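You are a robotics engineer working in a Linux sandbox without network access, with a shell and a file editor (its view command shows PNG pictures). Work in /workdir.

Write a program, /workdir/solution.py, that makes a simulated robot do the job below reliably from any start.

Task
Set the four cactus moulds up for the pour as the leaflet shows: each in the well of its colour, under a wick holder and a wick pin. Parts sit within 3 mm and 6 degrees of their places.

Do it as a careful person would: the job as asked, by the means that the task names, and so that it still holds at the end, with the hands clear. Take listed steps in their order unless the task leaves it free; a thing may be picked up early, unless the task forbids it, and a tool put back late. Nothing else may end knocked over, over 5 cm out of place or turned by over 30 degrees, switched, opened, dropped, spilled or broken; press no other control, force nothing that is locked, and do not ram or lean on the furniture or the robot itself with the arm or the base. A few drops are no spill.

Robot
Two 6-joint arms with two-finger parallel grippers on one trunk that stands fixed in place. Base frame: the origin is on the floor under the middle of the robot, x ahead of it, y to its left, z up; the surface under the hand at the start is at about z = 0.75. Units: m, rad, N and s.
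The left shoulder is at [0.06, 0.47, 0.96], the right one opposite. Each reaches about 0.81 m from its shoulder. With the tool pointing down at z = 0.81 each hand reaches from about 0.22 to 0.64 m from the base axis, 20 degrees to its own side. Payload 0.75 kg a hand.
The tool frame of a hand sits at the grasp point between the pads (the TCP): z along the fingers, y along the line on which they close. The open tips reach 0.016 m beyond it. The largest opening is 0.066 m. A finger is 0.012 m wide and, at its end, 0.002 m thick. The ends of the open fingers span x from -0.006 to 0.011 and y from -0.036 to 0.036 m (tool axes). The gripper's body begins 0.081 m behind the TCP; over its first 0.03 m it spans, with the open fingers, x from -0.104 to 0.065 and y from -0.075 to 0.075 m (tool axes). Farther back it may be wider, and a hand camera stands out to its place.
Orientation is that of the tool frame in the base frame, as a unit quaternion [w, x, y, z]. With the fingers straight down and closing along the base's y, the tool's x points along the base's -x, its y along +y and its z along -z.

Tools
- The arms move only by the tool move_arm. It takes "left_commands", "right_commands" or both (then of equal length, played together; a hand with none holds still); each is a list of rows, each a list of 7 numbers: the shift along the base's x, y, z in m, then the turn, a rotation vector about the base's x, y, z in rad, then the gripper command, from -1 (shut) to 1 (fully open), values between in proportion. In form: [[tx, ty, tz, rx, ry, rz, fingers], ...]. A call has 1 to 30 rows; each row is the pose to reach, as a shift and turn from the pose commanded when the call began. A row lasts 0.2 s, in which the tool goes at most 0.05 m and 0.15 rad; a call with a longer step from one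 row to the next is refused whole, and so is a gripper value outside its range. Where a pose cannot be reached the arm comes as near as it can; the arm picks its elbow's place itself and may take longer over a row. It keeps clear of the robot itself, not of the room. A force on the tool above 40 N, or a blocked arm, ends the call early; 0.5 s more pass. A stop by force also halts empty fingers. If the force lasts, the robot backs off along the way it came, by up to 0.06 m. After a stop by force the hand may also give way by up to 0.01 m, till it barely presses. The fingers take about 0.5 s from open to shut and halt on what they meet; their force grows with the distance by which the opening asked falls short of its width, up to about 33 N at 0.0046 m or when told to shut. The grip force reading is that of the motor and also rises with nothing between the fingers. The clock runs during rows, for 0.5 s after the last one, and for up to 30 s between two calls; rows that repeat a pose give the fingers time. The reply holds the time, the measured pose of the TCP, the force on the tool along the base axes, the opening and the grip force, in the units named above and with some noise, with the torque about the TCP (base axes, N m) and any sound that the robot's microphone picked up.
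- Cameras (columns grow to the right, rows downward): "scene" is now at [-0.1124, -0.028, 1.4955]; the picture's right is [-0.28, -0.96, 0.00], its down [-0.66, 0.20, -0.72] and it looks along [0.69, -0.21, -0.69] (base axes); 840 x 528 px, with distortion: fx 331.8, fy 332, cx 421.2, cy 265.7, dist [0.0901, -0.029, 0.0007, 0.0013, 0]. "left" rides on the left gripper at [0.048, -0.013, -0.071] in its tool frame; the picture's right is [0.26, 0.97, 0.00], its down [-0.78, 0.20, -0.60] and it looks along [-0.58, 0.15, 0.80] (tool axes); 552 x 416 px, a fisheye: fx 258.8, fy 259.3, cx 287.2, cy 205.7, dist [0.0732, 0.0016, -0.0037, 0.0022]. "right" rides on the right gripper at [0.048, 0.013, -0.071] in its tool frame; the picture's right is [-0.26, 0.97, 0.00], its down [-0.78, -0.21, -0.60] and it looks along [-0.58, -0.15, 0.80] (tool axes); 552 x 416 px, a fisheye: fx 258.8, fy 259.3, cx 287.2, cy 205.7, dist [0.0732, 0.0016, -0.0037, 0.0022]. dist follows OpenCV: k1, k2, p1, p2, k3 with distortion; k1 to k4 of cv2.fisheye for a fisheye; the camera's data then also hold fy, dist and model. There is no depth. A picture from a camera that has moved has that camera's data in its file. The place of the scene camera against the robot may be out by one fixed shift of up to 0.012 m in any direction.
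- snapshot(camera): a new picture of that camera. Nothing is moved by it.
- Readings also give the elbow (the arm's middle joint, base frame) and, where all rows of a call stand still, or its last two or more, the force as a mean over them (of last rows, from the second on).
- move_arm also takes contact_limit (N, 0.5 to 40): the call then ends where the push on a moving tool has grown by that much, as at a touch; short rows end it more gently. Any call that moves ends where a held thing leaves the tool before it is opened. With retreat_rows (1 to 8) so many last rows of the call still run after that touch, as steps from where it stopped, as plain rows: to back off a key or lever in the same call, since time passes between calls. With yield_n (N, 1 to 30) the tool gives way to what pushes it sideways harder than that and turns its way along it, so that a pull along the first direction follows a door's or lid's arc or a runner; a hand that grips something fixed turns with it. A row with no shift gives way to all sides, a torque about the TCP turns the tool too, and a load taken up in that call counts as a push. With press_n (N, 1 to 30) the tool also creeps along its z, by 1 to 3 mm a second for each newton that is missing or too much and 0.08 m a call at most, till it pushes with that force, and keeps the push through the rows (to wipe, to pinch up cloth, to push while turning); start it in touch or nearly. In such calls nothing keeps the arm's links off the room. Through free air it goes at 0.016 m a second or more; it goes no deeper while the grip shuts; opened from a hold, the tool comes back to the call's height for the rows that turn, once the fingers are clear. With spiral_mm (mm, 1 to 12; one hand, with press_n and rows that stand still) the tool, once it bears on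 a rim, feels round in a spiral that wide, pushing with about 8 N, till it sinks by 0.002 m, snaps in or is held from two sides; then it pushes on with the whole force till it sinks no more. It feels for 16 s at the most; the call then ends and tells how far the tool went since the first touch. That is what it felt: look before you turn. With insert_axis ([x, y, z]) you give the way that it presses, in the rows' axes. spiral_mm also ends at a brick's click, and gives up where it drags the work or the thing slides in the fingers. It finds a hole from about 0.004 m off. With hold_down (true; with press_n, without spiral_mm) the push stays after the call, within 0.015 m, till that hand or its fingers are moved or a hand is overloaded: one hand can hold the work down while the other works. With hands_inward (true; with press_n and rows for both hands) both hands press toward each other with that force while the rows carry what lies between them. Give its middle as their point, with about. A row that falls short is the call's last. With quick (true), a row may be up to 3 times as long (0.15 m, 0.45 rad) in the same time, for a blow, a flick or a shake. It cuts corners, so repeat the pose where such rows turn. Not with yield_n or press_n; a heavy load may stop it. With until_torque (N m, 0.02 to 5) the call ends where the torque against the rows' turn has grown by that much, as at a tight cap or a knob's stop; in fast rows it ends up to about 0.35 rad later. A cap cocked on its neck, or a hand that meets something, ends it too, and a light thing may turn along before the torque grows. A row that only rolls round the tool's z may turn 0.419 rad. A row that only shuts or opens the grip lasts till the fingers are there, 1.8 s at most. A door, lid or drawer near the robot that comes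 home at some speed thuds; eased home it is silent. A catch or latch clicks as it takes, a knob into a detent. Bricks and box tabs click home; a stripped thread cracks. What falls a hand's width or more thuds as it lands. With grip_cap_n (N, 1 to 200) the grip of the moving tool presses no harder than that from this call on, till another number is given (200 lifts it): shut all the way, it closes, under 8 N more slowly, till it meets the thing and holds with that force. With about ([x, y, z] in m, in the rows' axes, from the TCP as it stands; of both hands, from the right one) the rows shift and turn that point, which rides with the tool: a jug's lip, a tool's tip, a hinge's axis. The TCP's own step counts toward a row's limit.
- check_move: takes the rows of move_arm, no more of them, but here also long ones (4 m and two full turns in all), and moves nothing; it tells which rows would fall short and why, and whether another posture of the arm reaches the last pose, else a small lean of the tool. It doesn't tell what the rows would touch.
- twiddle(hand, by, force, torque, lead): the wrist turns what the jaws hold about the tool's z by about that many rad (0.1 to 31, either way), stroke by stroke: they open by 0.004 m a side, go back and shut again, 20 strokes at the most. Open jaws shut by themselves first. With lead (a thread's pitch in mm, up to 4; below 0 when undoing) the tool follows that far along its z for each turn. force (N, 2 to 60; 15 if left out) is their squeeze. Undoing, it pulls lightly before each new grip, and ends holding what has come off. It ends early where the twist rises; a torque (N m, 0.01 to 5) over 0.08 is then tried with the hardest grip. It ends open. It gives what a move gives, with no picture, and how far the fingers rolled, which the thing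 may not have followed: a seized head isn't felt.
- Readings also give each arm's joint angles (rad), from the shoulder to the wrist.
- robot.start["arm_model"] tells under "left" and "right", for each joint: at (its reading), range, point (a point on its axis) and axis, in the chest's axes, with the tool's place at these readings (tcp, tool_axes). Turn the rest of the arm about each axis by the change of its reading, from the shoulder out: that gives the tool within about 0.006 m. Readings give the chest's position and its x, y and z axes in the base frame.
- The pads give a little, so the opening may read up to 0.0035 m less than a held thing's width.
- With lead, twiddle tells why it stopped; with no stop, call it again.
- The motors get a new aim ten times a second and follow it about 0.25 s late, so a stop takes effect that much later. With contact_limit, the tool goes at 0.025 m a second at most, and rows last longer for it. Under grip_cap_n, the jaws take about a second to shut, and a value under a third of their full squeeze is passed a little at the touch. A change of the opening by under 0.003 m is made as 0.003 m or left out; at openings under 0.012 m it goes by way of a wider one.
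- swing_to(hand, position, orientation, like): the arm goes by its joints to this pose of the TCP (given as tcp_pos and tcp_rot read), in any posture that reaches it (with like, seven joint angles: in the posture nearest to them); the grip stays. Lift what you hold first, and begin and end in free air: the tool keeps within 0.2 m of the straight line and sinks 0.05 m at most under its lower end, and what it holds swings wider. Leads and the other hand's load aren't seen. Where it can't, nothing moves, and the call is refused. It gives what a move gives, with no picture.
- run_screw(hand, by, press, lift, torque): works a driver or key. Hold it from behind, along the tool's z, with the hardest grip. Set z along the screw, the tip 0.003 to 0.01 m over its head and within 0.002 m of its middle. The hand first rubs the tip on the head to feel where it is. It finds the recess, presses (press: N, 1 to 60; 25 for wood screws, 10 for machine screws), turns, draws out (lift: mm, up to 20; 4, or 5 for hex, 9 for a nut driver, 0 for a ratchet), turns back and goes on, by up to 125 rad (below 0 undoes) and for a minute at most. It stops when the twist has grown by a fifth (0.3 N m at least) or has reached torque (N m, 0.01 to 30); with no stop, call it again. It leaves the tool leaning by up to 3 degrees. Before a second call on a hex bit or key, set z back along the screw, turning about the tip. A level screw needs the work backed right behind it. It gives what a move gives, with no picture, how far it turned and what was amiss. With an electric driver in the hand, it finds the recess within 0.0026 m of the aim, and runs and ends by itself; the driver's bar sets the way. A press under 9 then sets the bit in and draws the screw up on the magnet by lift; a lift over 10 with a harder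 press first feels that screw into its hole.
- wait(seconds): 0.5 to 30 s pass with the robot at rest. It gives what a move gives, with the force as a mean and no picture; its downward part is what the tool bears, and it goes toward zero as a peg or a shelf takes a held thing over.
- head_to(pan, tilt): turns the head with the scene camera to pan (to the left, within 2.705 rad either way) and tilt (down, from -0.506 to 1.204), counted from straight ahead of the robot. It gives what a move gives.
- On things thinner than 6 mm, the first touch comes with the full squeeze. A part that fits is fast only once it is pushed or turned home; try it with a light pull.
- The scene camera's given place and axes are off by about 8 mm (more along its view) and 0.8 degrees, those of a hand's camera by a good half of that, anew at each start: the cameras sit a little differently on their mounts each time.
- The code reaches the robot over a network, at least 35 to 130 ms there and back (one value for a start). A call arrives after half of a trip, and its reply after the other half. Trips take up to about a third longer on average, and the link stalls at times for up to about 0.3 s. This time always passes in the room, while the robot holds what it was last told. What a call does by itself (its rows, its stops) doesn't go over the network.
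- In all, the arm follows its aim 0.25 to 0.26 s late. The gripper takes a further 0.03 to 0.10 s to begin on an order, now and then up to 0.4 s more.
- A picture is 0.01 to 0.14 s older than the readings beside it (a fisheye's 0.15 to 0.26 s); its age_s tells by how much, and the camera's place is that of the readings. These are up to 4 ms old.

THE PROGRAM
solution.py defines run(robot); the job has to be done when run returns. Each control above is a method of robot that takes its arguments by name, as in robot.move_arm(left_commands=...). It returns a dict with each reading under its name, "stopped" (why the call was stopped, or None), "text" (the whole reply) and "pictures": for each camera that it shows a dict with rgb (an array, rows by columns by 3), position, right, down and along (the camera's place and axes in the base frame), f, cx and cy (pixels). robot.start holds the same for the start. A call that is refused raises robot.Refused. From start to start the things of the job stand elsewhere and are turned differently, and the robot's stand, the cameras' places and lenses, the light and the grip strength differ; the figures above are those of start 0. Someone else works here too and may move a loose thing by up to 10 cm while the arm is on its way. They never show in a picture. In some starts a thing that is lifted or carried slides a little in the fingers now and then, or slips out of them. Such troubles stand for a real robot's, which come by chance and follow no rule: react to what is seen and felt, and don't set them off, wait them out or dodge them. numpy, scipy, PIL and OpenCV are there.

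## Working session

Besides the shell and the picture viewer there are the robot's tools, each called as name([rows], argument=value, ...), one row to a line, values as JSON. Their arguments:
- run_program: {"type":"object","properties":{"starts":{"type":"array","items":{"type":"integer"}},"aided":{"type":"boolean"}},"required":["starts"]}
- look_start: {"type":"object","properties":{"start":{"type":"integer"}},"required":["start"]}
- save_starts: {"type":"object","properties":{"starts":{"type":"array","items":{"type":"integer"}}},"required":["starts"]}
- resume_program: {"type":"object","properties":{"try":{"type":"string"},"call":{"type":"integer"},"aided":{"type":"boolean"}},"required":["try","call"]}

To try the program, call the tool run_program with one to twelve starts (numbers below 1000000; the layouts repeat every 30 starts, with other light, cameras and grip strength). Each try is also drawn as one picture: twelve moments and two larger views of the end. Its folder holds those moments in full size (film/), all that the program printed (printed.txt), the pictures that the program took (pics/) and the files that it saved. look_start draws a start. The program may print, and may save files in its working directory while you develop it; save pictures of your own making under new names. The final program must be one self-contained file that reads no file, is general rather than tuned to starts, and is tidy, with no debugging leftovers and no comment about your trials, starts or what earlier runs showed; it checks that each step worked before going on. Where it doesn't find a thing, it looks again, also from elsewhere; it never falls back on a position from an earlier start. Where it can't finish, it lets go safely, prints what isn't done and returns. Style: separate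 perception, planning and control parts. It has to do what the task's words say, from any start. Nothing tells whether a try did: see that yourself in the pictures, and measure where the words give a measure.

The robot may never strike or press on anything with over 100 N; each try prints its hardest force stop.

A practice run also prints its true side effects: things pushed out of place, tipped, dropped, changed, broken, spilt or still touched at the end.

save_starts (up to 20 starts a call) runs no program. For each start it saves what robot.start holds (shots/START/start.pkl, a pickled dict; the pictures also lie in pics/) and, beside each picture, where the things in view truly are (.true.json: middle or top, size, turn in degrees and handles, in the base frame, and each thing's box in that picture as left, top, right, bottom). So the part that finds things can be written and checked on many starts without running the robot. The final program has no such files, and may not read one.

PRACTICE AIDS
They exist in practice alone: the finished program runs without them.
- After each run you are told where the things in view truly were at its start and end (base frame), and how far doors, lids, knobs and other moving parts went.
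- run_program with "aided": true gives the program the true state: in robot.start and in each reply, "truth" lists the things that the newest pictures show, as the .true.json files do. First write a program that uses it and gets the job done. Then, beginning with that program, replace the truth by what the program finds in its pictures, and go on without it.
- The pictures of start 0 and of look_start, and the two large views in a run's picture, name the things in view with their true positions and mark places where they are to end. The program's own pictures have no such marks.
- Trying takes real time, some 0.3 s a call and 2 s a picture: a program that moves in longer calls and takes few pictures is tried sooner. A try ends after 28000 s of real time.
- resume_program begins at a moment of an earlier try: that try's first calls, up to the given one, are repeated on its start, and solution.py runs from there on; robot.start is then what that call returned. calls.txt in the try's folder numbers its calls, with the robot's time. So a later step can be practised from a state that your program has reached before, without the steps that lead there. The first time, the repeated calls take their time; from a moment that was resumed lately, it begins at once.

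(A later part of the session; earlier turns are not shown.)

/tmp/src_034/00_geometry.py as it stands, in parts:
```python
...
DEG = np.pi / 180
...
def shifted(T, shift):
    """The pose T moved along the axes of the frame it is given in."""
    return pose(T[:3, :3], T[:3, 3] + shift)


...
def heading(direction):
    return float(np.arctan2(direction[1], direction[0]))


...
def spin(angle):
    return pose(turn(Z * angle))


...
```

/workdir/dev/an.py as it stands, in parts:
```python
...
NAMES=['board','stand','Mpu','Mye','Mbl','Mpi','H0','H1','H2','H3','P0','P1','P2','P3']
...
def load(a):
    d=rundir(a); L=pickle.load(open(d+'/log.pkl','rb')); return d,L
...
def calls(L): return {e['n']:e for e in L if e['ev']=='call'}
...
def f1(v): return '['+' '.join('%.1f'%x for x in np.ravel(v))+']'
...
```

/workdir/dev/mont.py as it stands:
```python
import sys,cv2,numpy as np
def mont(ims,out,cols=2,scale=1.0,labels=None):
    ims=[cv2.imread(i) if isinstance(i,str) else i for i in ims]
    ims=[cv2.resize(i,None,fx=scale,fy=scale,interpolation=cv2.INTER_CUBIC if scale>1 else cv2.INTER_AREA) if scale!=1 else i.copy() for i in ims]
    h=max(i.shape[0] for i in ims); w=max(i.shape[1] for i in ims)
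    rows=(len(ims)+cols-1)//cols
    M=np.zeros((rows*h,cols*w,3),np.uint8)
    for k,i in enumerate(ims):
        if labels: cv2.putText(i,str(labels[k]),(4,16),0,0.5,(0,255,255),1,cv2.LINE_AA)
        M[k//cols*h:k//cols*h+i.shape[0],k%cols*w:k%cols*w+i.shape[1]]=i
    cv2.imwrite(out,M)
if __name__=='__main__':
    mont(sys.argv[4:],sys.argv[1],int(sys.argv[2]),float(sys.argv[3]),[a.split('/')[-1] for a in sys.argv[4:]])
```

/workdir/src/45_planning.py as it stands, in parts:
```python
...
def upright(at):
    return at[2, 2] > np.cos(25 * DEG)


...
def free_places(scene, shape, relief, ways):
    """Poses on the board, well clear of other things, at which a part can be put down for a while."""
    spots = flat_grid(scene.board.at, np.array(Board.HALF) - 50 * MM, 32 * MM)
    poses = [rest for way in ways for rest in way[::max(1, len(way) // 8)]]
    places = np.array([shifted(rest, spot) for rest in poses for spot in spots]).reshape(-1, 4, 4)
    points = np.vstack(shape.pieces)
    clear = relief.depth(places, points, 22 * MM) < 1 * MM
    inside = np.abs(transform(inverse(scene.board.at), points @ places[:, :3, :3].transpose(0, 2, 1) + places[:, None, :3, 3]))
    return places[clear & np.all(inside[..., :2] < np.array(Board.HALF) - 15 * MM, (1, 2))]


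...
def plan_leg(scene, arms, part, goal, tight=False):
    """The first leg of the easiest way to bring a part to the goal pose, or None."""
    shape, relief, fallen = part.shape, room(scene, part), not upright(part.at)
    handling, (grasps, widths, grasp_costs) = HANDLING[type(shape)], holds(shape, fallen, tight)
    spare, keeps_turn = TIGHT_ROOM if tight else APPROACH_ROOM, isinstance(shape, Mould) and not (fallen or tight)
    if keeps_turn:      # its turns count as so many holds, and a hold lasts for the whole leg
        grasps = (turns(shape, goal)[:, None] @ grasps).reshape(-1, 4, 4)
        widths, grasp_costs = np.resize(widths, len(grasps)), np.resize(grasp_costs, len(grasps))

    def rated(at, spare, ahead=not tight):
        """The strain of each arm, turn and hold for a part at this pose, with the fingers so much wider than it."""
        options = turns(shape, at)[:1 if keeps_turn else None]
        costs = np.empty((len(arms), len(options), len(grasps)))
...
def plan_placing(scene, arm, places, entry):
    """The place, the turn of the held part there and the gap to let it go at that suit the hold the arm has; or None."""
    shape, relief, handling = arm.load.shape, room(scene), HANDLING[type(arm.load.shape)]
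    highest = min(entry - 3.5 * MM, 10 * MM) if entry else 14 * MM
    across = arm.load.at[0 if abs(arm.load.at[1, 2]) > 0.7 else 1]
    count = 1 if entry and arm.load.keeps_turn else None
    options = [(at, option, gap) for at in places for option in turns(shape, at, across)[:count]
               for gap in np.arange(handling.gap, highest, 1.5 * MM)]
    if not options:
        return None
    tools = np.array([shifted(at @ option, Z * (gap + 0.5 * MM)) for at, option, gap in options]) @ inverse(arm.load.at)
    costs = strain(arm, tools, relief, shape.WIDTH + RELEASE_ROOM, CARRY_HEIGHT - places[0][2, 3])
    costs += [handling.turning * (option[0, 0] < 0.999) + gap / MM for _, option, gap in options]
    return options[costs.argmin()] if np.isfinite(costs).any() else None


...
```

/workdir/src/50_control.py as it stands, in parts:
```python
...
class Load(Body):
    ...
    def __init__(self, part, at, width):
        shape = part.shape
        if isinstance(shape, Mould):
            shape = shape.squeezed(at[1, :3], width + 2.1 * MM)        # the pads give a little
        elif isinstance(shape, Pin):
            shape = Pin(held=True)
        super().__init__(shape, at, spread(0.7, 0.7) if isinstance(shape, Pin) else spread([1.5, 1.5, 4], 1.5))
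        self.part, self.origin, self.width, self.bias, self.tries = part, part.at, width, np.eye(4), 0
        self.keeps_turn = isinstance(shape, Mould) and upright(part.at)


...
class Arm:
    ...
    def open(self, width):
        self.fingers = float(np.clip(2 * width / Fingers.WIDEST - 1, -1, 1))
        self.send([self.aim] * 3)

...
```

run_program(starts=[617,647,664,685,687,698], aided=true)

```text
start 617: the program ran to its end; ended at 668 s after 410 calls; force stops 0; side effects: none; picture: runs/035_start617/film.png
truly, at the start (base frame, m): pink cactus mould middle [0.465, 0.085, 0.779], turned -90.0 degrees; three-hole wick holder middle [0.465, -0.43, 0.773], turned -90.0 degrees; wick pin middle [0.335, -0.39, 0.792], turned -90.0 degrees; blue cactus mould middle [0.365, 0.085, 0.779], turned -90.0 degrees; three-hole wick holder middle [0.465, -0.47, 0.773], turned -90.0 degrees; wick pin middle [0.335, -0.44, 0.792], turned -90.0 degrees; yellow cactus mould middle [0.465, -0.003, 0.779], turned -90.0 degrees; three-hole wick holder middle [0.465, -0.51, 0.773], turned -90.0 degrees; wick pin middle [0.335, -0.49, 0.792], turned -90.0 degrees; purple cactus mould middle [0.365, -0.003, 0.779], turned -90.0 degrees; three-hole wick holder middle [0.465, -0.55, 0.773], turned -90.0 degrees; wick pin middle [0.335, -0.54, 0.792], turned -90.0 degrees; cactus mould board middle [0.405, -0.22, 0.778], turned -90.0 degrees; mould stand middle [0.465, -0.22, 0.789], turned -90.0 degrees; seven-cup succulent mould middle [0.611, -0.263, 0.836], turned -80.0 degrees; kitchen scale tare button middle [0.589, -0.13, 0.769], slid to -0.0 (shut 0.0, open 0.002)
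truly, at the end (base frame, m): pink cactus mould middle [0.466, -0.1, 0.787], turned -90.0 degrees; three-hole wick holder middle [0.464, -0.1, 0.81], turned -90.0 degrees; wick pin middle [0.464, -0.1, 0.799], turned -90.0 degrees; blue cactus mould middle [0.465, -0.18, 0.787], turned -90.0 degrees; three-hole wick holder middle [0.465, -0.181, 0.81], turned -90.0 degrees; wick pin middle [0.465, -0.18, 0.799], turned -89.0 degrees; yellow cactus mould middle [0.465, -0.261, 0.787], turned -90.0 degrees; three-hole wick holder middle [0.464, -0.26, 0.81], turned -90.0 degrees; wick pin middle [0.464, -0.26, 0.799], turned -88.0 degrees; purple cactus mould middle [0.465, -0.34, 0.787], turned -90.0 degrees; three-hole wick holder middle [0.464, -0.34, 0.81], turned -90.0 degrees; wick pin middle [0.464, -0.34, 0.799], turned -90.0 degrees; cactus mould board middle [0.405, -0.22, 0.778], turned -90.0 degrees; mould stand middle [0.465, -0.22, 0.789], turned -90.0 degrees; pink heart mould middle [0.634, -0.441, 0.756], turned -87.0 degrees; flat daisy mould middle [0.623, -0.661, 0.755], turned -77.0 degrees
truly, parts that move: kitchen scale tare button slides from 0 (shut) to 2 (open) mm: -0 at the start, -0 to -0 on the way, -0 at the end; tool case lid turns from 0 (shut) to 100 (open) degrees: -0 at the start, -0 to -0 on the way, -0 at the end
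calls 410 cpu 42 mishaps 0

start 647: the program ran to its end; ended at 654 s after 399 calls; force stops 0; side effects: none; picture: runs/035_start647/film.png
truly, at the start (base frame, m): pink cactus mould middle [0.465, 0.085, 0.779], turned -90.0 degrees; three-hole wick holder middle [0.465, -0.43, 0.773], turned -90.0 degrees; wick pin middle [0.335, -0.39, 0.792], turned -90.0 degrees; blue cactus mould middle [0.365, 0.085, 0.779], turned -90.0 degrees; three-hole wick holder middle [0.465, -0.47, 0.773], turned -90.0 degrees; wick pin middle [0.335, -0.44, 0.792], turned -90.0 degrees; yellow cactus mould middle [0.465, -0.003, 0.779], turned -90.0 degrees; three-hole wick holder middle [0.465, -0.51, 0.773], turned -90.0 degrees; wick pin middle [0.335, -0.49, 0.792], turned -90.0 degrees; purple cactus mould middle [0.365, -0.003, 0.779], turned -90.0 degrees; three-hole wick holder middle [0.465, -0.55, 0.773], turned -90.0 degrees; wick pin middle [0.335, -0.54, 0.792], turned -90.0 degrees; brown mailer box middle [0.602, 0.2, 0.763], turned -88.0 degrees; round candle glass middle [0.61, 0.06, 0.773], turned -90.0 degrees; cactus mould board middle [0.405, -0.22, 0.778], turned -90.0 degrees; mould stand middle [0.465, -0.22, 0.789], turned -90.0 degrees
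truly, at the end (base frame, m): pink cactus mould middle [0.464, -0.101, 0.787], turned -113.0 degrees; three-hole wick holder middle [0.464, -0.1, 0.81], turned -90.0 degrees; wick pin middle [0.464, -0.1, 0.799], turned -90.0 degrees; blue cactus mould middle [0.465, -0.18, 0.787], turned -90.0 degrees; three-hole wick holder middle [0.465, -0.181, 0.81], turned -90.0 degrees; wick pin middle [0.464, -0.181, 0.799], turned -90.0 degrees; yellow cactus mould middle [0.465, -0.26, 0.787], turned -90.0 degrees; three-hole wick holder middle [0.465, -0.26, 0.81], turned -90.0 degrees; wick pin middle [0.465, -0.26, 0.799], turned -93.0 degrees; purple cactus mould middle [0.464, -0.34, 0.787], turned -90.0 degrees; three-hole wick holder middle [0.464, -0.341, 0.81], turned -90.0 degrees; wick pin middle [0.464, -0.341, 0.799], turned -92.0 degrees; cactus mould board middle [0.405, -0.22, 0.778], turned -90.0 degrees; mould stand middle [0.465, -0.22, 0.789], turned -90.0 degrees; pink heart mould middle [0.634, -0.441, 0.756], turned -87.0 degrees; flat daisy mould middle [0.623, -0.661, 0.755], turned -77.0 degrees
truly, parts that move: kitchen scale tare button slides from 0 (shut) to 2 (open) mm: -0 at the start, -0 to -0 on the way, -0 at the end; tool case lid turns from 0 (shut) to 100 (open) degrees: -0 at the start, -0 to -0 on the way, -0 at the end
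131 advance: a part isn't where it was
calls 399 cpu 43 mishaps 1

start 664: the program ran to its end; ended at 595 s after 380 calls; force stops 0; side effects: none; picture: runs/035_start664/film.png
truly, at the start (base frame, m): pink cactus mould middle [0.515, 0.085, 0.779], turned -90.0 degrees; three-hole wick holder middle [0.515, -0.43, 0.773], turned -90.0 degrees; wick pin middle [0.385, -0.39, 0.792], turned -90.0 degrees; blue cactus mould middle [0.415, 0.085, 0.779], turned -90.0 degrees; three-hole wick holder middle [0.515, -0.47, 0.773], turned -90.0 degrees; wick pin middle [0.385, -0.44, 0.792], turned -90.0 degrees; yellow cactus mould middle [0.515, -0.003, 0.779], turned -90.0 degrees; three-hole wick holder middle [0.515, -0.51, 0.773], turned -90.0 degrees; wick pin middle [0.385, -0.49, 0.792], turned -90.0 degrees; purple cactus mould middle [0.415, -0.003, 0.779], turned -90.0 degrees; three-hole wick holder middle [0.515, -0.55, 0.773], turned -90.0 degrees; wick pin middle [0.385, -0.54, 0.792], turned -90.0 degrees; cactus mould board middle [0.455, -0.22, 0.778], turned -90.0 degrees; mould stand middle [0.515, -0.22, 0.789], turned -90.0 degrees; round candle glass middle [0.66, 0.06, 0.773], turned -90.0 degrees; brown mailer box middle [0.652, 0.2, 0.763], turned -88.0 degrees
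truly, at the end (base frame, m): pink cactus mould middle [0.515, -0.1, 0.787], turned -90.0 degrees; three-hole wick holder middle [0.514, -0.101, 0.81], turned -90.0 degrees; wick pin middle [0.515, -0.1, 0.799], turned -89.0 degrees; blue cactus mould middle [0.514, -0.18, 0.787], turned -90.0 degrees; three-hole wick holder middle [0.514, -0.18, 0.81], turned -90.0 degrees; wick pin middle [0.514, -0.181, 0.799], turned -92.0 degrees; yellow cactus mould middle [0.514, -0.261, 0.787], turned -90.0 degrees; three-hole wick holder middle [0.514, -0.261, 0.81], turned -90.0 degrees; wick pin middle [0.514, -0.261, 0.799], turned -95.0 degrees; purple cactus mould middle [0.515, -0.34, 0.787], turned -90.0 degrees; three-hole wick holder middle [0.514, -0.34, 0.81], turned -90.0 degrees; wick pin middle [0.514, -0.34, 0.799], turned -90.0 degrees; cactus mould board middle [0.455, -0.22, 0.778], turned -90.0 degrees; mould stand middle [0.515, -0.22, 0.789], turned -90.0 degrees
truly, parts that move: kitchen scale tare button slides from 0 (shut) to 2 (open) mm: -0 at the start, -0 to -0 on the way, -0 at the end; tool case lid turns from 0 (shut) to 100 (open) degrees: -0 at the start, -0 to -0 on the way, -0 at the end
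calls 380 cpu 39 mishaps 0

start 685: the program ran to its end; ended at 660 s after 427 calls; force stops 0; side effects: none; picture: runs/035_start685/film.png
truly, at the start (base frame, m): pink cactus mould middle [0.515, 0.085, 0.779], turned -90.0 degrees; three-hole wick holder middle [0.515, -0.43, 0.773], turned -90.0 degrees; wick pin middle [0.385, -0.39, 0.792], turned -90.0 degrees; blue cactus mould middle [0.415, 0.085, 0.779], turned -90.0 degrees; three-hole wick holder middle [0.515, -0.47, 0.773], turned -90.0 degrees; wick pin middle [0.385, -0.44, 0.792], turned -90.0 degrees; yellow cactus mould middle [0.515, -0.003, 0.779], turned -90.0 degrees; three-hole wick holder middle [0.515, -0.51, 0.773], turned -90.0 degrees; wick pin middle [0.385, -0.49, 0.792], turned -90.0 degrees; purple cactus mould middle [0.415, -0.003, 0.779], turned -90.0 degrees; three-hole wick holder middle [0.515, -0.55, 0.773], turned -90.0 degrees; wick pin middle [0.385, -0.54, 0.792], turned -90.0 degrees; cactus mould board middle [0.455, -0.22, 0.778], turned -90.0 degrees; mould stand middle [0.515, -0.22, 0.789], turned -90.0 degrees; round candle glass middle [0.66, 0.06, 0.773], turned -90.0 degrees; brown mailer box middle [0.652, 0.2, 0.763], turned -88.0 degrees
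truly, at the end (base frame, m): pink cactus mould middle [0.515, -0.101, 0.787], turned -90.0 degrees; three-hole wick holder middle [0.515, -0.1, 0.81], turned -90.0 degrees; wick pin middle [0.514, -0.1, 0.799], turned -86.0 degrees; blue cactus mould middle [0.515, -0.179, 0.787], turned -90.0 degrees; three-hole wick holder middle [0.515, -0.181, 0.81], turned -90.0 degrees; wick pin middle [0.515, -0.18, 0.799], turned -95.0 degrees; yellow cactus mould middle [0.514, -0.26, 0.787], turned -89.0 degrees; three-hole wick holder middle [0.515, -0.259, 0.81], turned -90.0 degrees; wick pin middle [0.515, -0.26, 0.799], turned -91.0 degrees; purple cactus mould middle [0.514, -0.34, 0.787], turned -90.0 degrees; three-hole wick holder middle [0.515, -0.34, 0.81], turned -90.0 degrees; wick pin middle [0.515, -0.34, 0.799], turned -90.0 degrees; cactus mould board middle [0.455, -0.22, 0.778], turned -90.0 degrees; mould stand middle [0.515, -0.22, 0.789], turned -90.0 degrees
truly, parts that move: kitchen scale tare button slides from 0 (shut) to 2 (open) mm: -0 at the start, -0 to -0 on the way, -0 at the end; tool case lid turns from 0 (shut) to 100 (open) degrees: -0 at the start, -0 to -0 on the way, -0 at the end
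calls 427 cpu 44 mishaps 0

start 687: the program ran to its end; ended at 663 s after 404 calls; force stops 0; side effects: none; picture: runs/035_start687/film.png
truly, at the start (base frame, m): pink cactus mould middle [0.465, 0.135, 0.779], turned -90.0 degrees; three-hole wick holder middle [0.465, -0.38, 0.773], turned -90.0 degrees; wick pin middle [0.335, -0.34, 0.792], turned -90.0 degrees; blue cactus mould middle [0.365, 0.135, 0.779], turned -90.0 degrees; three-hole wick holder middle [0.465, -0.42, 0.773], turned -90.0 degrees; wick pin middle [0.335, -0.39, 0.792], turned -90.0 degrees; yellow cactus mould middle [0.465, 0.047, 0.779], turned -90.0 degrees; three-hole wick holder middle [0.465, -0.46, 0.773], turned -90.0 degrees; wick pin middle [0.335, -0.44, 0.792], turned -90.0 degrees; purple cactus mould middle [0.365, 0.047, 0.779], turned -90.0 degrees; three-hole wick holder middle [0.465, -0.5, 0.773], turned -90.0 degrees; wick pin middle [0.335, -0.49, 0.792], turned -90.0 degrees; cactus mould board middle [0.405, -0.17, 0.778], turned -90.0 degrees; mould stand middle [0.465, -0.17, 0.789], turned -90.0 degrees; seven-cup succulent mould middle [0.611, -0.213, 0.836], turned -80.0 degrees; round candle glass middle [0.61, 0.11, 0.773], turned -90.0 degrees
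truly, at the end (base frame, m): pink cactus mould middle [0.464, -0.05, 0.787], turned -90.0 degrees; three-hole wick holder middle [0.464, -0.051, 0.81], turned -90.0 degrees; wick pin middle [0.464, -0.05, 0.799], turned -90.0 degrees; blue cactus mould middle [0.465, -0.13, 0.787], turned -90.0 degrees; three-hole wick holder middle [0.465, -0.131, 0.81], turned -90.0 degrees; wick pin middle [0.465, -0.131, 0.799], turned -90.0 degrees; yellow cactus mould middle [0.464, -0.21, 0.787], turned -90.0 degrees; three-hole wick holder middle [0.465, -0.211, 0.81], turned -90.0 degrees; wick pin middle [0.464, -0.211, 0.799], turned -90.0 degrees; purple cactus mould middle [0.464, -0.29, 0.787], turned -90.0 degrees; three-hole wick holder middle [0.465, -0.29, 0.81], turned -90.0 degrees; wick pin middle [0.464, -0.29, 0.799], turned -90.0 degrees; small flower mould middle [0.585, -0.683, 0.756], turned -65.0 degrees; cactus mould board middle [0.405, -0.17, 0.778], turned -90.0 degrees; flat daisy mould middle [0.623, -0.611, 0.755], turned -77.0 degrees; cactus mould middle [0.588, -0.738, 0.769], turned -90.0 degrees
truly, parts that move: kitchen scale tare button slides from 0 (shut) to 2 (open) mm: -0 at the start, -0 to -0 on the way, -0 at the end; tool case lid turns from 0 (shut) to 100 (open) degrees: -0 at the start, -0 to -0 on the way, -0 at the end
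calls 404 cpu 42 mishaps 0

start 698: the program ran to its end; ended at 819 s after 491 calls; force stops 0; side effects: none; picture: runs/035_start698/film.png
truly, at the start (base frame, m): pink cactus mould middle [0.465, 0.235, 0.779], turned -90.0 degrees; three-hole wick holder middle [0.465, -0.28, 0.773], turned -90.0 degrees; wick pin middle [0.335, -0.24, 0.792], turned -90.0 degrees; blue cactus mould middle [0.365, 0.235, 0.779], turned -90.0 degrees; three-hole wick holder middle [0.465, -0.32, 0.773], turned -90.0 degrees; wick pin middle [0.335, -0.29, 0.792], turned -90.0 degrees; yellow cactus mould middle [0.465, 0.147, 0.779], turned -90.0 degrees; three-hole wick holder middle [0.465, -0.36, 0.773], turned -90.0 degrees; wick pin middle [0.335, -0.34, 0.792], turned -90.0 degrees; purple cactus mould middle [0.365, 0.147, 0.779], turned -90.0 degrees; three-hole wick holder middle [0.465, -0.4, 0.773], turned -90.0 degrees; wick pin middle [0.335, -0.39, 0.792], turned -90.0 degrees; cactus mould board middle [0.405, -0.07, 0.778], turned -90.0 degrees; mould stand middle [0.465, -0.07, 0.789], turned -90.0 degrees; seven-cup succulent mould middle [0.611, -0.113, 0.836], turned -80.0 degrees; kitchen scale tare button middle [0.589, 0.02, 0.769], slid to -0.0 (shut 0.0, open 0.002)
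truly, at the end (base frame, m): pink cactus mould middle [0.466, 0.049, 0.787], turned -90.0 degrees; three-hole wick holder middle [0.465, 0.049, 0.81], turned 90.0 degrees; wick pin middle [0.465, 0.05, 0.799], turned -90.0 degrees; blue cactus mould middle [0.465, -0.03, 0.787], turned -90.0 degrees; three-hole wick holder middle [0.465, -0.03, 0.81], turned -90.0 degrees; wick pin middle [0.465, -0.031, 0.799], turned -90.0 degrees; yellow cactus mould middle [0.465, -0.11, 0.787], turned -89.0 degrees; three-hole wick holder middle [0.465, -0.111, 0.81], turned -90.0 degrees; wick pin middle [0.464, -0.111, 0.799], turned -87.0 degrees; purple cactus mould middle [0.465, -0.19, 0.787], turned -90.0 degrees; three-hole wick holder middle [0.465, -0.191, 0.81], turned -90.0 degrees; wick pin middle [0.465, -0.191, 0.799], turned -90.0 degrees; small flower mould middle [0.584, -0.583, 0.756], turned -65.0 degrees; cactus mould middle [0.587, -0.638, 0.769], turned -90.0 degrees; flat daisy mould middle [0.623, -0.511, 0.755], turned -77.0 degrees; ink pad middle [0.65, 0.495, 0.758], turned -90.0 degrees
truly, parts that move: kitchen scale tare button slides from 0 (shut) to 2 (open) mm: -0 at the start, -0 to -0 on the way, -0 at the end; tool case lid turns from 0 (shut) to 100 (open) degrees: -0 at the start, -0 to -0 on the way, -0 at the end; heat dial turns from 0 (shut) to 252 (open) degrees: 0 at the start, 0 to 0 on the way, 0 at the end
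13 advance: a part isn't where it was
calls 491 cpu 55 mishaps 1
```

```bash
cd /workdir; export OMP_NUM_THREADS=1; cat dev/yaw.py; python3 dev/yaw.py 035_start647 035_start698; cat > dev/t21.py <<'EOF'
exec(open('/workdir/dev/an.py').read().split('\nif __name__')[0])
import sys
for d in sorted(glob.glob('/workdir/runs/03[2-9]*')):
    if not os.path.exists(d+'/log.pkl'): continue
    L=pickle.load(open(d+'/log.pkl','rb')); C=calls(L); last={}
    for n in sorted(C):
        for t in C[n]['reply'].get('truth') or []:
            if t['name']=='three-hole wick holder':
                m=t.get('middle')
                if m and abs(m[2]-0.810)<0.002: last[round(m[1]/0.02)]=round(t.get('turn',0))
    print(d.split('/')[-1],sorted(set(last.values())))
EOF
python3 dev/t21.py
```

```text
# mould legs: believed yaw of the part, tool heading at pick and release, true yaw afterwards
exec(open('/workdir/dev/an.py').read().split('\nif __name__')[0])
for a in sys.argv[1:]:
    d,L=load(a); C=calls(L); print(a)
    for e in L:
        if e['ev']=='pick' and e['part']<6:
            T=e['at']@e['grasp']; print('  ',e['n0'],'pick',NAMES[e['part']],e['side'],f1(e['at'][:2,3]*1e3),'yaw %.0f'%(heading(e['at'][:3,0])/DEG),'tool %.0f lean %.0f'%(heading(T[:3,1])/DEG-90,np.arccos(-T[2,2])/DEG))
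            cur=e['part']
        elif e['ev']=='pick': break
        elif e['ev']=='place':
            ls=[x for x in L if x['ev']=='look' and e['n0']<x['n']<=e['n'] and x.get('load') and x.get('camera') is not None]
            if ls:
                T=ls[-1]['tool']; M=T@ls[-1]['load'][0]
                print('  ',e['n0'],'   place',f1(e['goal'][:2,3]*1e3),'goal yaw %.0f'%(heading(e['goal'][:3,0])/DEG),'yaw %.0f'%(heading(M[:3,0])/DEG),'tool %.0f'%(heading(T[:3,1])/DEG-90),'calls',e['n']-e['n0'],e.get('error',''))
035_start647
   11 pick Mpu right [357.4 7.5] yaw -0 tool 45 lean 8
   26    place [456.0 -330.3] goal yaw -0 yaw -0 tool 45 calls 15 
   41 pick Mye right [457.7 7.1] yaw -0 tool 45 lean 16
   58    place [457.1 -250.5] goal yaw -0 yaw 0 tool 45 calls 15 
   73 pick Mbl right [357.4 96.7] yaw -0 tool 45 lean 16
   86    place [457.2 -170.4] goal yaw -0 yaw -0 tool 45 calls 15 
   101 pick Mpi left [458.2 95.4] yaw -0 tool -45 lean 8
   115    place [317.2 -7.8] goal yaw 0 yaw 0 tool -45 calls 9 
   124 pick Mpi right [317.2 -7.5] yaw 0 tool 45 lean 8
   145 pick Mpi right [306.0 -66.1] yaw 11 tool 56 lean 8
   157    place [457.3 -90.4] goal yaw -0 yaw -0 tool 44 calls 15 
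035_start698
   10 pick Mpu left [381.2 149.3] yaw -0 tool -45 lean 8
   26 pick Mpu right [344.3 64.6] yaw 3 tool 48 lean 15
   40    place [475.4 -189.7] goal yaw -1 yaw -1 tool 44 calls 15 
   55 pick Mye left [481.3 147.5] yaw -1 tool -46 lean 8
   69    place [370.8 6.3] goal yaw 0 yaw -0 tool -45 calls 11 
   80 pick Mye right [370.2 6.0] yaw 0 tool 45 lean 8
   96    place [477.1 -109.5] goal yaw -1 yaw -1 tool 44 calls 15 
   111 pick Mbl left [382.5 237.8] yaw -1 tool -46 lean 8
   125    place [371.2 38.3] goal yaw 0 yaw 0 tool -45 calls 9 
   134 pick Mbl right [370.9 38.0] yaw 0 tool 45 lean 16
   149    place [478.0 -29.4] goal yaw -1 yaw -1 tool 44 calls 15 
   164 pick Mpi left [482.3 236.1] yaw -1 tool -46 lean 8
   179    place [480.0 51.2] goal yaw -1 yaw -1 tool -46 calls 47 
032_start501 []
032_start502 []
032_start503 []
032_start504 []
032_start505 []
032_start506 []
032_start507 []
032_start508 []
032_start509 []
032_start510 []
032_start511 []
032_start512 []
033_start544 []
033_start550 []
033_start565 []
033_start567 []
034_start600 []
034_start601 []
034_start602 []
034_start604 []
034_start606 []
034_start610 []
034_start614 []
034_start617 []
034_start622 []
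034_start625 []
034_start627 []
034_start628 []
035_start617 []
035_start647 []
035_start664 []
035_start685 []
035_start687 []
035_start698 []
```

```bash
cd /workdir; export OMP_NUM_THREADS=1; cat dev/ends.py; python3 - <<'EOF'
exec(open('/workdir/dev/an.py').read().split('\nif __name__')[0])
d,L=load('035_start647'); C=calls(L)
prev=None
for n in sorted(C):
    for t in C[n]['reply'].get('truth') or []:
        if t['name'].startswith('pink cactus'):
            if prev is None: print(t)
            k=(tuple(np.round(t['middle'] if 'middle' in t else t['top'],2)),)
            if 120<n<160: print(n,{a:b for a,b in t.items() if a not in('box','name','size')})
            prev=k
EOF
```

```text
# true end state of each run, from the last truth of every part
exec(open('/workdir/dev/drops.py').read().split('\nif __name__')[0])
for d in sorted(sum((glob.glob('/workdir/runs/'+a+'*') for a in sys.argv[1:]),[])):
    L=pickle.load(open(d+'/log.pkl','rb')); C=calls(L); last={}
    for n in sorted(C):
        for t in C[n]['reply'].get('truth',[]):
            if t['name'].endswith(' cactus mould'): last[t['name'].split()[0]]=t['tilt']
    print(d[-8:],last)
{'name': 'pink cactus mould', 'centre': [0.465, 0.085, 0.779], 'size': [0.051, 0.051, 0.04], 'yaw': -90.0, 'tilt': 0, 'foot_top_z': [0.759, 0.799]}Traceback (most recent call last):
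  File "<stdin>", line 8, in <module>
KeyError: 'top'
```

```bash
cd /workdir; export OMP_NUM_THREADS=1; cat > dev/t21.py <<'EOF'
exec(open('/workdir/dev/an.py').read().split('\nif __name__')[0])
import sys
for d in sorted(glob.glob('/workdir/runs/0[23]*')):
    if not os.path.exists(d+'/log.pkl') or d.split('/')[-1][:3] not in ('023','026','029','032','034','035'): continue
    L=pickle.load(open(d+'/log.pkl','rb')); C=calls(L); last={}; M={}; jumps=[]
    for n in sorted(C):
        for t in C[n]['reply'].get('truth') or []:
            m=t.get('centre')
            if t['name']=='three-hole wick holder' and m and abs(m[2]-0.810)<0.0012: last[round((m[1]+0.005)/0.02)]=round(t['yaw'])
            if t['name'].endswith(' cactus mould'):
                k=t['name'][:3]
                if k in M and abs(m[2]-0.779)<0.0006 and abs(M[k]['centre'][2]-0.779)<0.0006 and np.linalg.norm(np.subtract(m,M[k]['centre']))>0.012: jumps.append((k,n,round(1e3*np.linalg.norm(np.subtract(m,M[k]['centre']))),round(t['yaw']-M[k]['yaw'])))
                M[k]=t
    print(d.split('/')[-1],sorted(set(last.values())),[round(v['yaw']) for v in M.values()],jumps)
EOF
python3 dev/t21.py
```

```text
023_start134 [-90] [-90, -90, 23, -158] []
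023_start142 [-90] [-90, -90, -90, -90] []
026_start202 [-90] [-89, -90, -90, -90] []
026_start213 [-90] [113, -90, -90, -90] []
026_start224 [-90] [-90, -90, 22, -90] []
026_start235 [-90] [-90, -90, 23, -90] [('pin', 184, 53, 5)]
026_start246 [-90] [-90, -90, -90, -157] []
026_start257 [-90] [-90, -90, -112, 22] []
026_start268 [-90] [-90, -90, -90, -90] []
026_start279 [-90] [-90, -90, -90, -90] []
032_start501 [-90] [-90, -90, -90, -90] [('pin', 57, 30, 0)]
032_start502 [-90] [-90, -90, -91, -90] []
032_start503 [-90] [-90, -90, -90, -90] []
032_start504 [-90, 90] [-90, -91, -90, -90] []
032_start505 [-90] [-90, -90, -135, -90] []
032_start506 [-90] [-90, -90, -90, -89] [('pur', 35, 84, 3)]
032_start507 [-90] [-90, -90, -90, -90] [('yel', 50, 55, 0)]
032_start508 [-90] [-90, -90, -90, -90] []
032_start509 [-90] [-90, -90, -90, -90] []
032_start510 [-90] [-90, -90, -90, -90] []
032_start511 [-90, 90] [-90, -90, -90, -90] [('pur', 11, 60, 0)]
032_start512 [-90] [-91, -90, -91, -88] [('pur', 35, 56, -3)]
034_start600 [-90] [-90, -90, -89, -90] []
034_start601 [-90, 90] [-90, -90, -90, -90] []
034_start602 [-90] [-90, -90, -90, -90] []
034_start604 [-90] [-90, -90, -90, -90] []
034_start606 [-90, 90] [-90, -90, -90, -90] []
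034_start610 [-90] [-90, -90, -90, -90] []
034_start614 [-90] [-90, -91, -89, -90] []
034_start617 [-90] [-90, -135, -90, -90] []
034_start622 [-90] [-91, -90, -90, -90] []
034_start625 [-90] [-90, -90, -90, -90] []
034_start627 [-90] [-90, -90, -90, -90] []
034_start628 [-90] [-90, -89, -90, -90] [('yel', 47, 59, 1)]
035_start617 [-90] [-90, -90, -90, -90] []
035_start647 [-90] [-113, -90, -90, -90] [('pin', 129, 59, -12)]
035_start664 [-90] [-90, -90, -90, -90] []
035_start685 [-90] [-90, -90, -89, -90] []
035_start687 [-90] [-90, -90, -90, -90] []
035_start698 [-90, 90] [-90, -90, -89, -90] [('pur', 11, 92, 4)]
```

```bash
cd /workdir; export OMP_NUM_THREADS=1; cat dev/t3.py; python3 - <<'EOF'
exec(open('/workdir/dev/an.py').read().split('\nif __name__')[0])
for a in ('035_start698','034_start606','034_start601','032_start504'):
    d,L=load(a); C=calls(L); print(a); on=False
    for e in L:
        if e['ev']=='pick':
            on=6<=e['part']<10
            if on:
                T=e['at']@e['grasp']; print('  ',e['n0'],'pick',NAMES[e['part']],e['side'],f1(e['at'][:2,3]*1e3),'yaw %.0f'%(heading(e['at'][:3,0])/DEG),'tool %.0f lean %.0f'%(heading(T[:3,1])/DEG-90,np.arccos(-T[2,2])/DEG), f1(e['grasp'][:3,3]*1e3))
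        elif e['ev']=='place' and on:
            ls=[x for x in L if x['ev']=='look' and e['n0']<x['n']<=e['n'] and x.get('load') and x.get('camera') is not None]
            if ls:
                T=ls[-1]['tool']; M=T@ls[-1]['load'][0]
                print('  ',e['n0'],'   place',f1(e['goal'][:2,3]*1e3),'goal yaw %.0f'%(heading(e['goal'][:3,0])/DEG),'yaw %.0f'%(heading(M[:3,0])/DEG),'tool %.0f'%(heading(T[:3,1])/DEG-90),'calls',e['n']-e['n0'],e.get('error',''))
EOF
```

```text
exec(open('/workdir/dev/lib.py').read())
class R: pass
for s in list(map(int,sys.argv[1:])) or (0,1,2,3,4,6,10,17,22,27,28):
    r=R(); r.start=pickle.load(open(f'shots/{s}/start.pkl','rb'))
    T=json.load(open(f'shots/{s}/pics/000_scene.true.json')); T=T if isinstance(T,list) else T['things']
    S=[t['centre'] for t in T if t['name']=='mould stand'][0]
    j=Job(r); sc=j.scene; B=kit(S)
    sc.stand.at,sc.board.at=B[0].at,B[1].at
    sc.lost=[]
    for p,b in zip(sc.parts[4:]+sc.parts[:4],B[2:]): p.at=b.at
    out=[]; t=time.time(); seated=[]
    for seat in SEATS:
        for _ in range(4):
            goal=sc.seat_pose(seat)
            part=min([p for p in sc.suited(seat) if p not in seated],key=lambda part: np.linalg.norm((part.at - goal)[:3, 3]))
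            leg=plan_leg(sc,j.arms,part,goal)
            if leg is None: out.append('NONE'); part.at=goal; seated.append(part); break
            tool=part.at@leg.grasp; leg.arm.load=Load(part,inverse(leg.grasp),0.047); part.at=None
            at,opt,gap=plan_placing(sc,leg.arm,[goal if leg.stop is None else leg.stop],HANDLING[seat.kind].entry*(leg.stop is None)); t2=at@opt@leg.grasp
            part.at=at@opt; leg.arm.load=None
            st=leg.arm.calibration.postures(np.array([tool,t2]))[1]
            out.append('%s%s%d/%d>%d~%d%s%s%s'%(seat.kind.__name__[0]+seat.colour[:2],leg.arm.side[0].upper(),round(np.arccos(-tool[2,2])/DEG),heading(-tool[:3,0])/DEG,heading(-t2[:3,0])/DEG,100*st.max(),'T' if opt[0,0]<.999 else '','o' if seat.kind is Holder and abs(transform(leg.grasp,Fingers.TIP)[0])>.008 else '','' if leg.stop is None else '@%d,%d'%tuple((at[:2,3]-S[:2])*1e3)))
            if leg.stop is None: seated.append(part); break
    print(s,S[:2],' '.join(out),'t %.1f'%(time.time()-t))
035_start698
   226 pick H2 right [475.2 -279.4] yaw -1 tool -1 lean 8 [0.9 0.0 14.2]
   240    place [370.3 -25.7] goal yaw 100 yaw 100 tool -260 calls 12 
   252 pick H2 left [369.5 -25.7] yaw 100 tool -80 lean 16 [1.8 -0.0 17.9]
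   267    place [479.5 50.9] goal yaw -1 yaw 179 tool -1 calls 14 
   281 pick H0 right [474.5 -319.3] yaw -1 tool -1 lean 8 [0.9 0.0 14.2]
   294    place [478.5 -28.8] goal yaw -1 yaw -1 tool -1 calls 20 
   314 pick H1 right [474.0 -359.4] yaw -1 tool -1 lean 8 [0.9 0.0 14.2]
   325    place [477.8 -108.5] goal yaw -1 yaw -1 tool -1 calls 14 
   339 pick H3 right [473.3 -400.5] yaw -1 tool -1 lean 8 [0.9 0.0 14.2]
   350    place [476.4 -188.7] goal yaw -1 yaw -1 tool -1 calls 31 
034_start606
   214 pick H3 right [525.5 -324.5] yaw -1 tool -1 lean 8 [0.9 0.0 14.2]
   229    place [419.3 -71.5] goal yaw 120 yaw 120 tool -240 calls 12 
   241 pick H3 left [419.3 -71.2] yaw 120 tool -60 lean 31 [6.5 -0.0 18.1]
   260    place [527.9 5.9] goal yaw -1 yaw 179 tool -1 calls 14 
   274 pick H0 right [524.9 -364.7] yaw -1 tool -1 lean 16 [-0.9 0.0 14.8]
   288    place [527.7 -74.0] goal yaw -0 yaw -1 tool -0 calls 14 
   302 pick H1 right [524.7 -404.8] yaw -1 tool -1 lean 8 [0.9 0.0 14.2]
   314    place [526.9 -154.1] goal yaw -1 yaw -1 tool -0 calls 14 
   328 pick H2 right [524.1 -445.6] yaw -1 tool -1 lean 8 [0.9 0.0 14.2]
   339    place [526.1 -233.8] goal yaw -1 yaw -1 tool -1 calls 13 
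034_start601
   201 pick H0 right [471.6 -266.5] yaw 1 tool 1 lean 8 [0.9 0.0 14.2]
   215    place [360.6 -15.3] goal yaw 100 yaw 100 tool -260 calls 12 
   227 pick H0 left [360.6 -17.2] yaw 100 tool -80 lean 16 [1.8 -0.0 17.9]
   243    place [467.7 63.1] goal yaw 0 yaw -180 tool 0 calls 14 
   257 pick H1 right [471.8 -306.7] yaw 1 tool 1 lean 16 [-0.9 0.0 14.8]
   270    place [468.4 -16.6] goal yaw 1 yaw 0 tool 1 calls 14 
   284 pick H2 right [472.3 -346.7] yaw 0 tool 0 lean 0 [2.5 0.0 13.2]
   296    place [469.4 -96.8] goal yaw 0 yaw 1 tool 1 calls 20 
   316 pick H3 right [472.3 -387.7] yaw 1 tool 1 lean 8 [0.9 0.0 14.2]
   331    place [470.1 -177.1] goal yaw 1 yaw 1 tool 1 calls 25 
032_start504
   264 pick H0 right [461.4 -258.9] yaw -1 tool -1 lean 8 [0.9 0.0 14.2]
   278    place [354.8 -5.6] goal yaw 100 yaw 100 tool -260 calls 12 
   290 pick H0 left [355.1 -5.4] yaw 100 tool -80 lean 16 [1.8 -0.0 17.9]
   305    place [463.5 70.9] goal yaw -1 yaw 179 tool -1 calls 50 
   355 pick H1 right [461.0 -299.0] yaw -1 tool -1 lean 8 [0.9 0.0 14.2]
   368    place [463.0 -9.1] goal yaw -0 yaw -1 tool -0 calls 20 
   388 pick H2 right [460.6 -339.0] yaw -1 tool -1 lean 8 [0.5 0.0 17.3]
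   399    place [462.3 -89.0] goal yaw -0 yaw -0 tool -0 calls 14 
   413 pick H3 right [460.2 -379.5] yaw -1 tool -1 lean 8 [0.9 0.0 14.2]
   424    place [461.7 -168.5] goal yaw -0 yaw -0 tool -0 calls 13 
```

```bash
cd /workdir; export OMP_NUM_THREADS=1; head -20 dev/lib.py; cp -r src /tmp/src_035; python3 dev/t3.py 0 1 2 6 22 10 2>&1 | sed 's/M[a-z][a-z][LR][^ ]* //g; s/P[a-z][a-z][LR][^ ]* //g'
```

```text
import glob,pickle,sys,time,json
exec(''.join(open(f).read() for f in sorted(glob.glob('/workdir/src/*.py'))))
sys.path.insert(0,'/workdir/dev')
from mont import mont
np.set_printoptions(precision=2,suppress=True,linewidth=200)
def q2R(q): return Rotation.from_quat([q[1],q[2],q[3],q[0]]).as_matrix()
def dots(view,uv,scale=2,col=(0,255,0),im=None):
    if im is None: im=cv2.resize(view.rgb[...,::-1],None,fx=scale,fy=scale,interpolation=cv2.INTER_CUBIC)
    for u in np.asarray(uv).reshape(-1,2):
        if np.all(np.abs(u)<5000): cv2.circle(im,(int(((u[0]+.5)*scale-.5)*8),int(((u[1]+.5)*scale-.5)*8)),7,col,-1,cv2.LINE_AA,3)
    return im
def overlay(view,camera,bodies,blockers=(),scale=1.6):
    im=dots(view,[],scale)
    for b in bodies:
        e=moved_edges(visible_edges(view,camera,b,list(bodies)+list(blockers)),inverse(camera)@b.at)
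        if not len(e.point): continue
        px,n,_=edge_pixels(view,e); o,f=search_edges(view,px,n,e.step,1.5); g=f&(np.abs(o)<1)
        dots(view,px[g],scale,(0,255,0),im); dots(view,px[~g],scale,(0,0,255),im)
    return im
SC=np.array([57.296]*3+[1e3]*3)
0 [0.415, -0.07] HpiR27/0>0~96 HblR8/0>0~91 HyeR0/0>0~84 HpuR0/0>0~75 t 1.1
1 [0.465, -0.07] HpiR8/0>100~84@-107,41 HpiL16/-80>0~90T HblR16/0>0~93 HyeR8/0>0~86 HpuR8/0>0~78 t 3.3
2 [0.415, -0.02] HpiR8/0>80~82@-107,9 HpiL8/-100>180~88 HblR16/0>0~95 HyeR8/0>0~87 HpuR8/0>0~77 t 2.4
6 [0.515, -0.12] HpiR8/0>119~85@-107,41 HpiL31/-60>0~96T HblR16/0>0~92 HyeR8/0>0~87 HpuR8/0>0~80 t 3.1
22 [0.465, -0.02] HpiR8/0>100~87@-107,9 HpiL8/-80>180~94 HblR27/0>0~96 HyeR8/0>0~92 HpuR8/0>0~83 t 2.5
10 [0.465, -0.12] HpiR16/0>0~97 HblR8/0>0~90 HyeR8/0>0~81 HpuR8/0>0~73 t 1.3
```

```bash
cd /workdir; export OMP_NUM_THREADS=1; for t in 2.5 6; do sed "s/^class R: pass/HANDLING[Holder]=HANDLING[Holder]._replace(turning=$t)\nclass R: pass/" dev/t3.py > /tmp/t3b.py; echo turning $t; python3 /tmp/t3b.py 1 2 6 22 2>&1 | sed 's/M[a-z][a-z][LR][^ ]* //g; s/P[a-z][a-z][LR][^ ]* //g'; done
```

```text
turning 2.5
1 [0.465, -0.07] HpiR8/0>100~84@-107,41 HpiL0/-80>180~96 HblR16/0>0~93 HyeR8/0>0~86 HpuR8/0>0~78 t 3.7
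2 [0.415, -0.02] HpiR8/0>80~82@-107,9 HpiL8/-100>180~88 HblR16/0>0~95 HyeR8/0>0~87 HpuR8/0>0~77 t 2.5
6 [0.515, -0.12] HpiR8/0>119~85@-107,41 HpiL31/-60>0~96T HblR16/0>0~92 HyeR8/0>0~87 HpuR8/0>0~80 t 2.9
22 [0.465, -0.02] HpiR8/0>100~87@-107,9 HpiL8/-80>180~94 HblR27/0>0~96 HyeR8/0>0~92 HpuR8/0>0~83 t 4.5
turning 6
1 [0.465, -0.07] HpiR8/0>100~84@-107,41 HpiL0/-80>180~96 HblR16/0>0~93 HyeR8/0>0~86 HpuR8/0>0~78 t 2.7
2 [0.415, -0.02] HpiR8/0>80~82@-107,9 HpiL8/-100>180~88 HblR16/0>0~95 HyeR8/0>0~87 HpuR8/0>0~77 t 2.4
6 [0.515, -0.12] HpiR8/0>119~85@-107,41 HpiL31/-60>0~96T HblR16/0>0~92 HyeR8/0>0~87 HpuR8/0>0~80 t 2.9
22 [0.465, -0.02] HpiR8/0>100~87@-107,9 HpiL8/-80>180~94 HblR27/0>0~96 HyeR8/0>0~92 HpuR8/0>0~83 t 2.7
```

```bash
cd /workdir; export OMP_NUM_THREADS=1; rm -rf /tmp/srcx; cp -r src /tmp/srcx; python3 - <<'EOF'
f='/tmp/srcx/45_planning.py'; s=open(f).read()
s=s.replace("isinstance(shape, Mould) and not (fallen or tight)","not (isinstance(shape, Pin) or fallen or tight)")
s=s.replace("    places = np.array([shifted(rest, spot) for rest in poses","    poses += [rest @ spin(np.pi) for rest in poses] * isinstance(shape, Holder)\n    places = np.array([shifted(rest, spot) for rest in poses")
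s=s.replace("count = 1 if entry and arm.load.keeps_turn else None","count = 1 if arm.load.keeps_turn else None")
open(f,'w').write(s)
f='/tmp/srcx/50_control.py'; s=open(f).read()
s=s.replace("isinstance(shape, Mould) and upright(part.at)","not isinstance(shape, Pin) and upright(part.at)")
open(f,'w').write(s)
EOF
sed "s#exec(open('/workdir/dev/lib.py').read())#exec(open('/workdir/dev/lib.py').read().replace('/workdir/src','/tmp/srcx'))#" dev/t3.py > /tmp/t3b.py; python3 /tmp/t3b.py 0 1 2 6 22 10 2>&1 | sed 's/M[a-z][a-z][LR][^ ]* //g; s/P[a-z][a-z][LR][^ ]* //g'
```

```text
0 [0.415, -0.07] HpiR27/0>0~96 HblR8/0>0~91 HyeR0/0>0~84 HpuR0/0>0~75 t 1.3
1 [0.465, -0.07] HpiR8/0>-60~82@-140,9 HpiL16/-60>0~90 HblR16/0>0~93 HyeR8/0>0~86 HpuR8/0>0~78 t 6.1
2 [0.415, -0.02] HpiR8/0>-60~88@-107,9 HpiL8/-60>0~84 HblR16/0>0~95 HyeR8/0>0~87 HpuR8/0>0~77 t 5.4
6 [0.515, -0.12] HpiR8/0>-60~87@-107,41 HpiL31/-60>0~96 HblR16/0>0~92 HyeR8/0>0~87 HpuR8/0>0~80 t 5.1
22 [0.465, -0.02] HpiR8/0>59~87@-140,41 HpiL8/59>0~88 HblR27/0>0~96 HyeR8/0>0~92 HpuR8/0>0~83 t 4.2
10 [0.465, -0.12] HpiR16/0>0~97 HblR8/0>0~90 HyeR8/0>0~81 HpuR8/0>0~73 t 1.3
```

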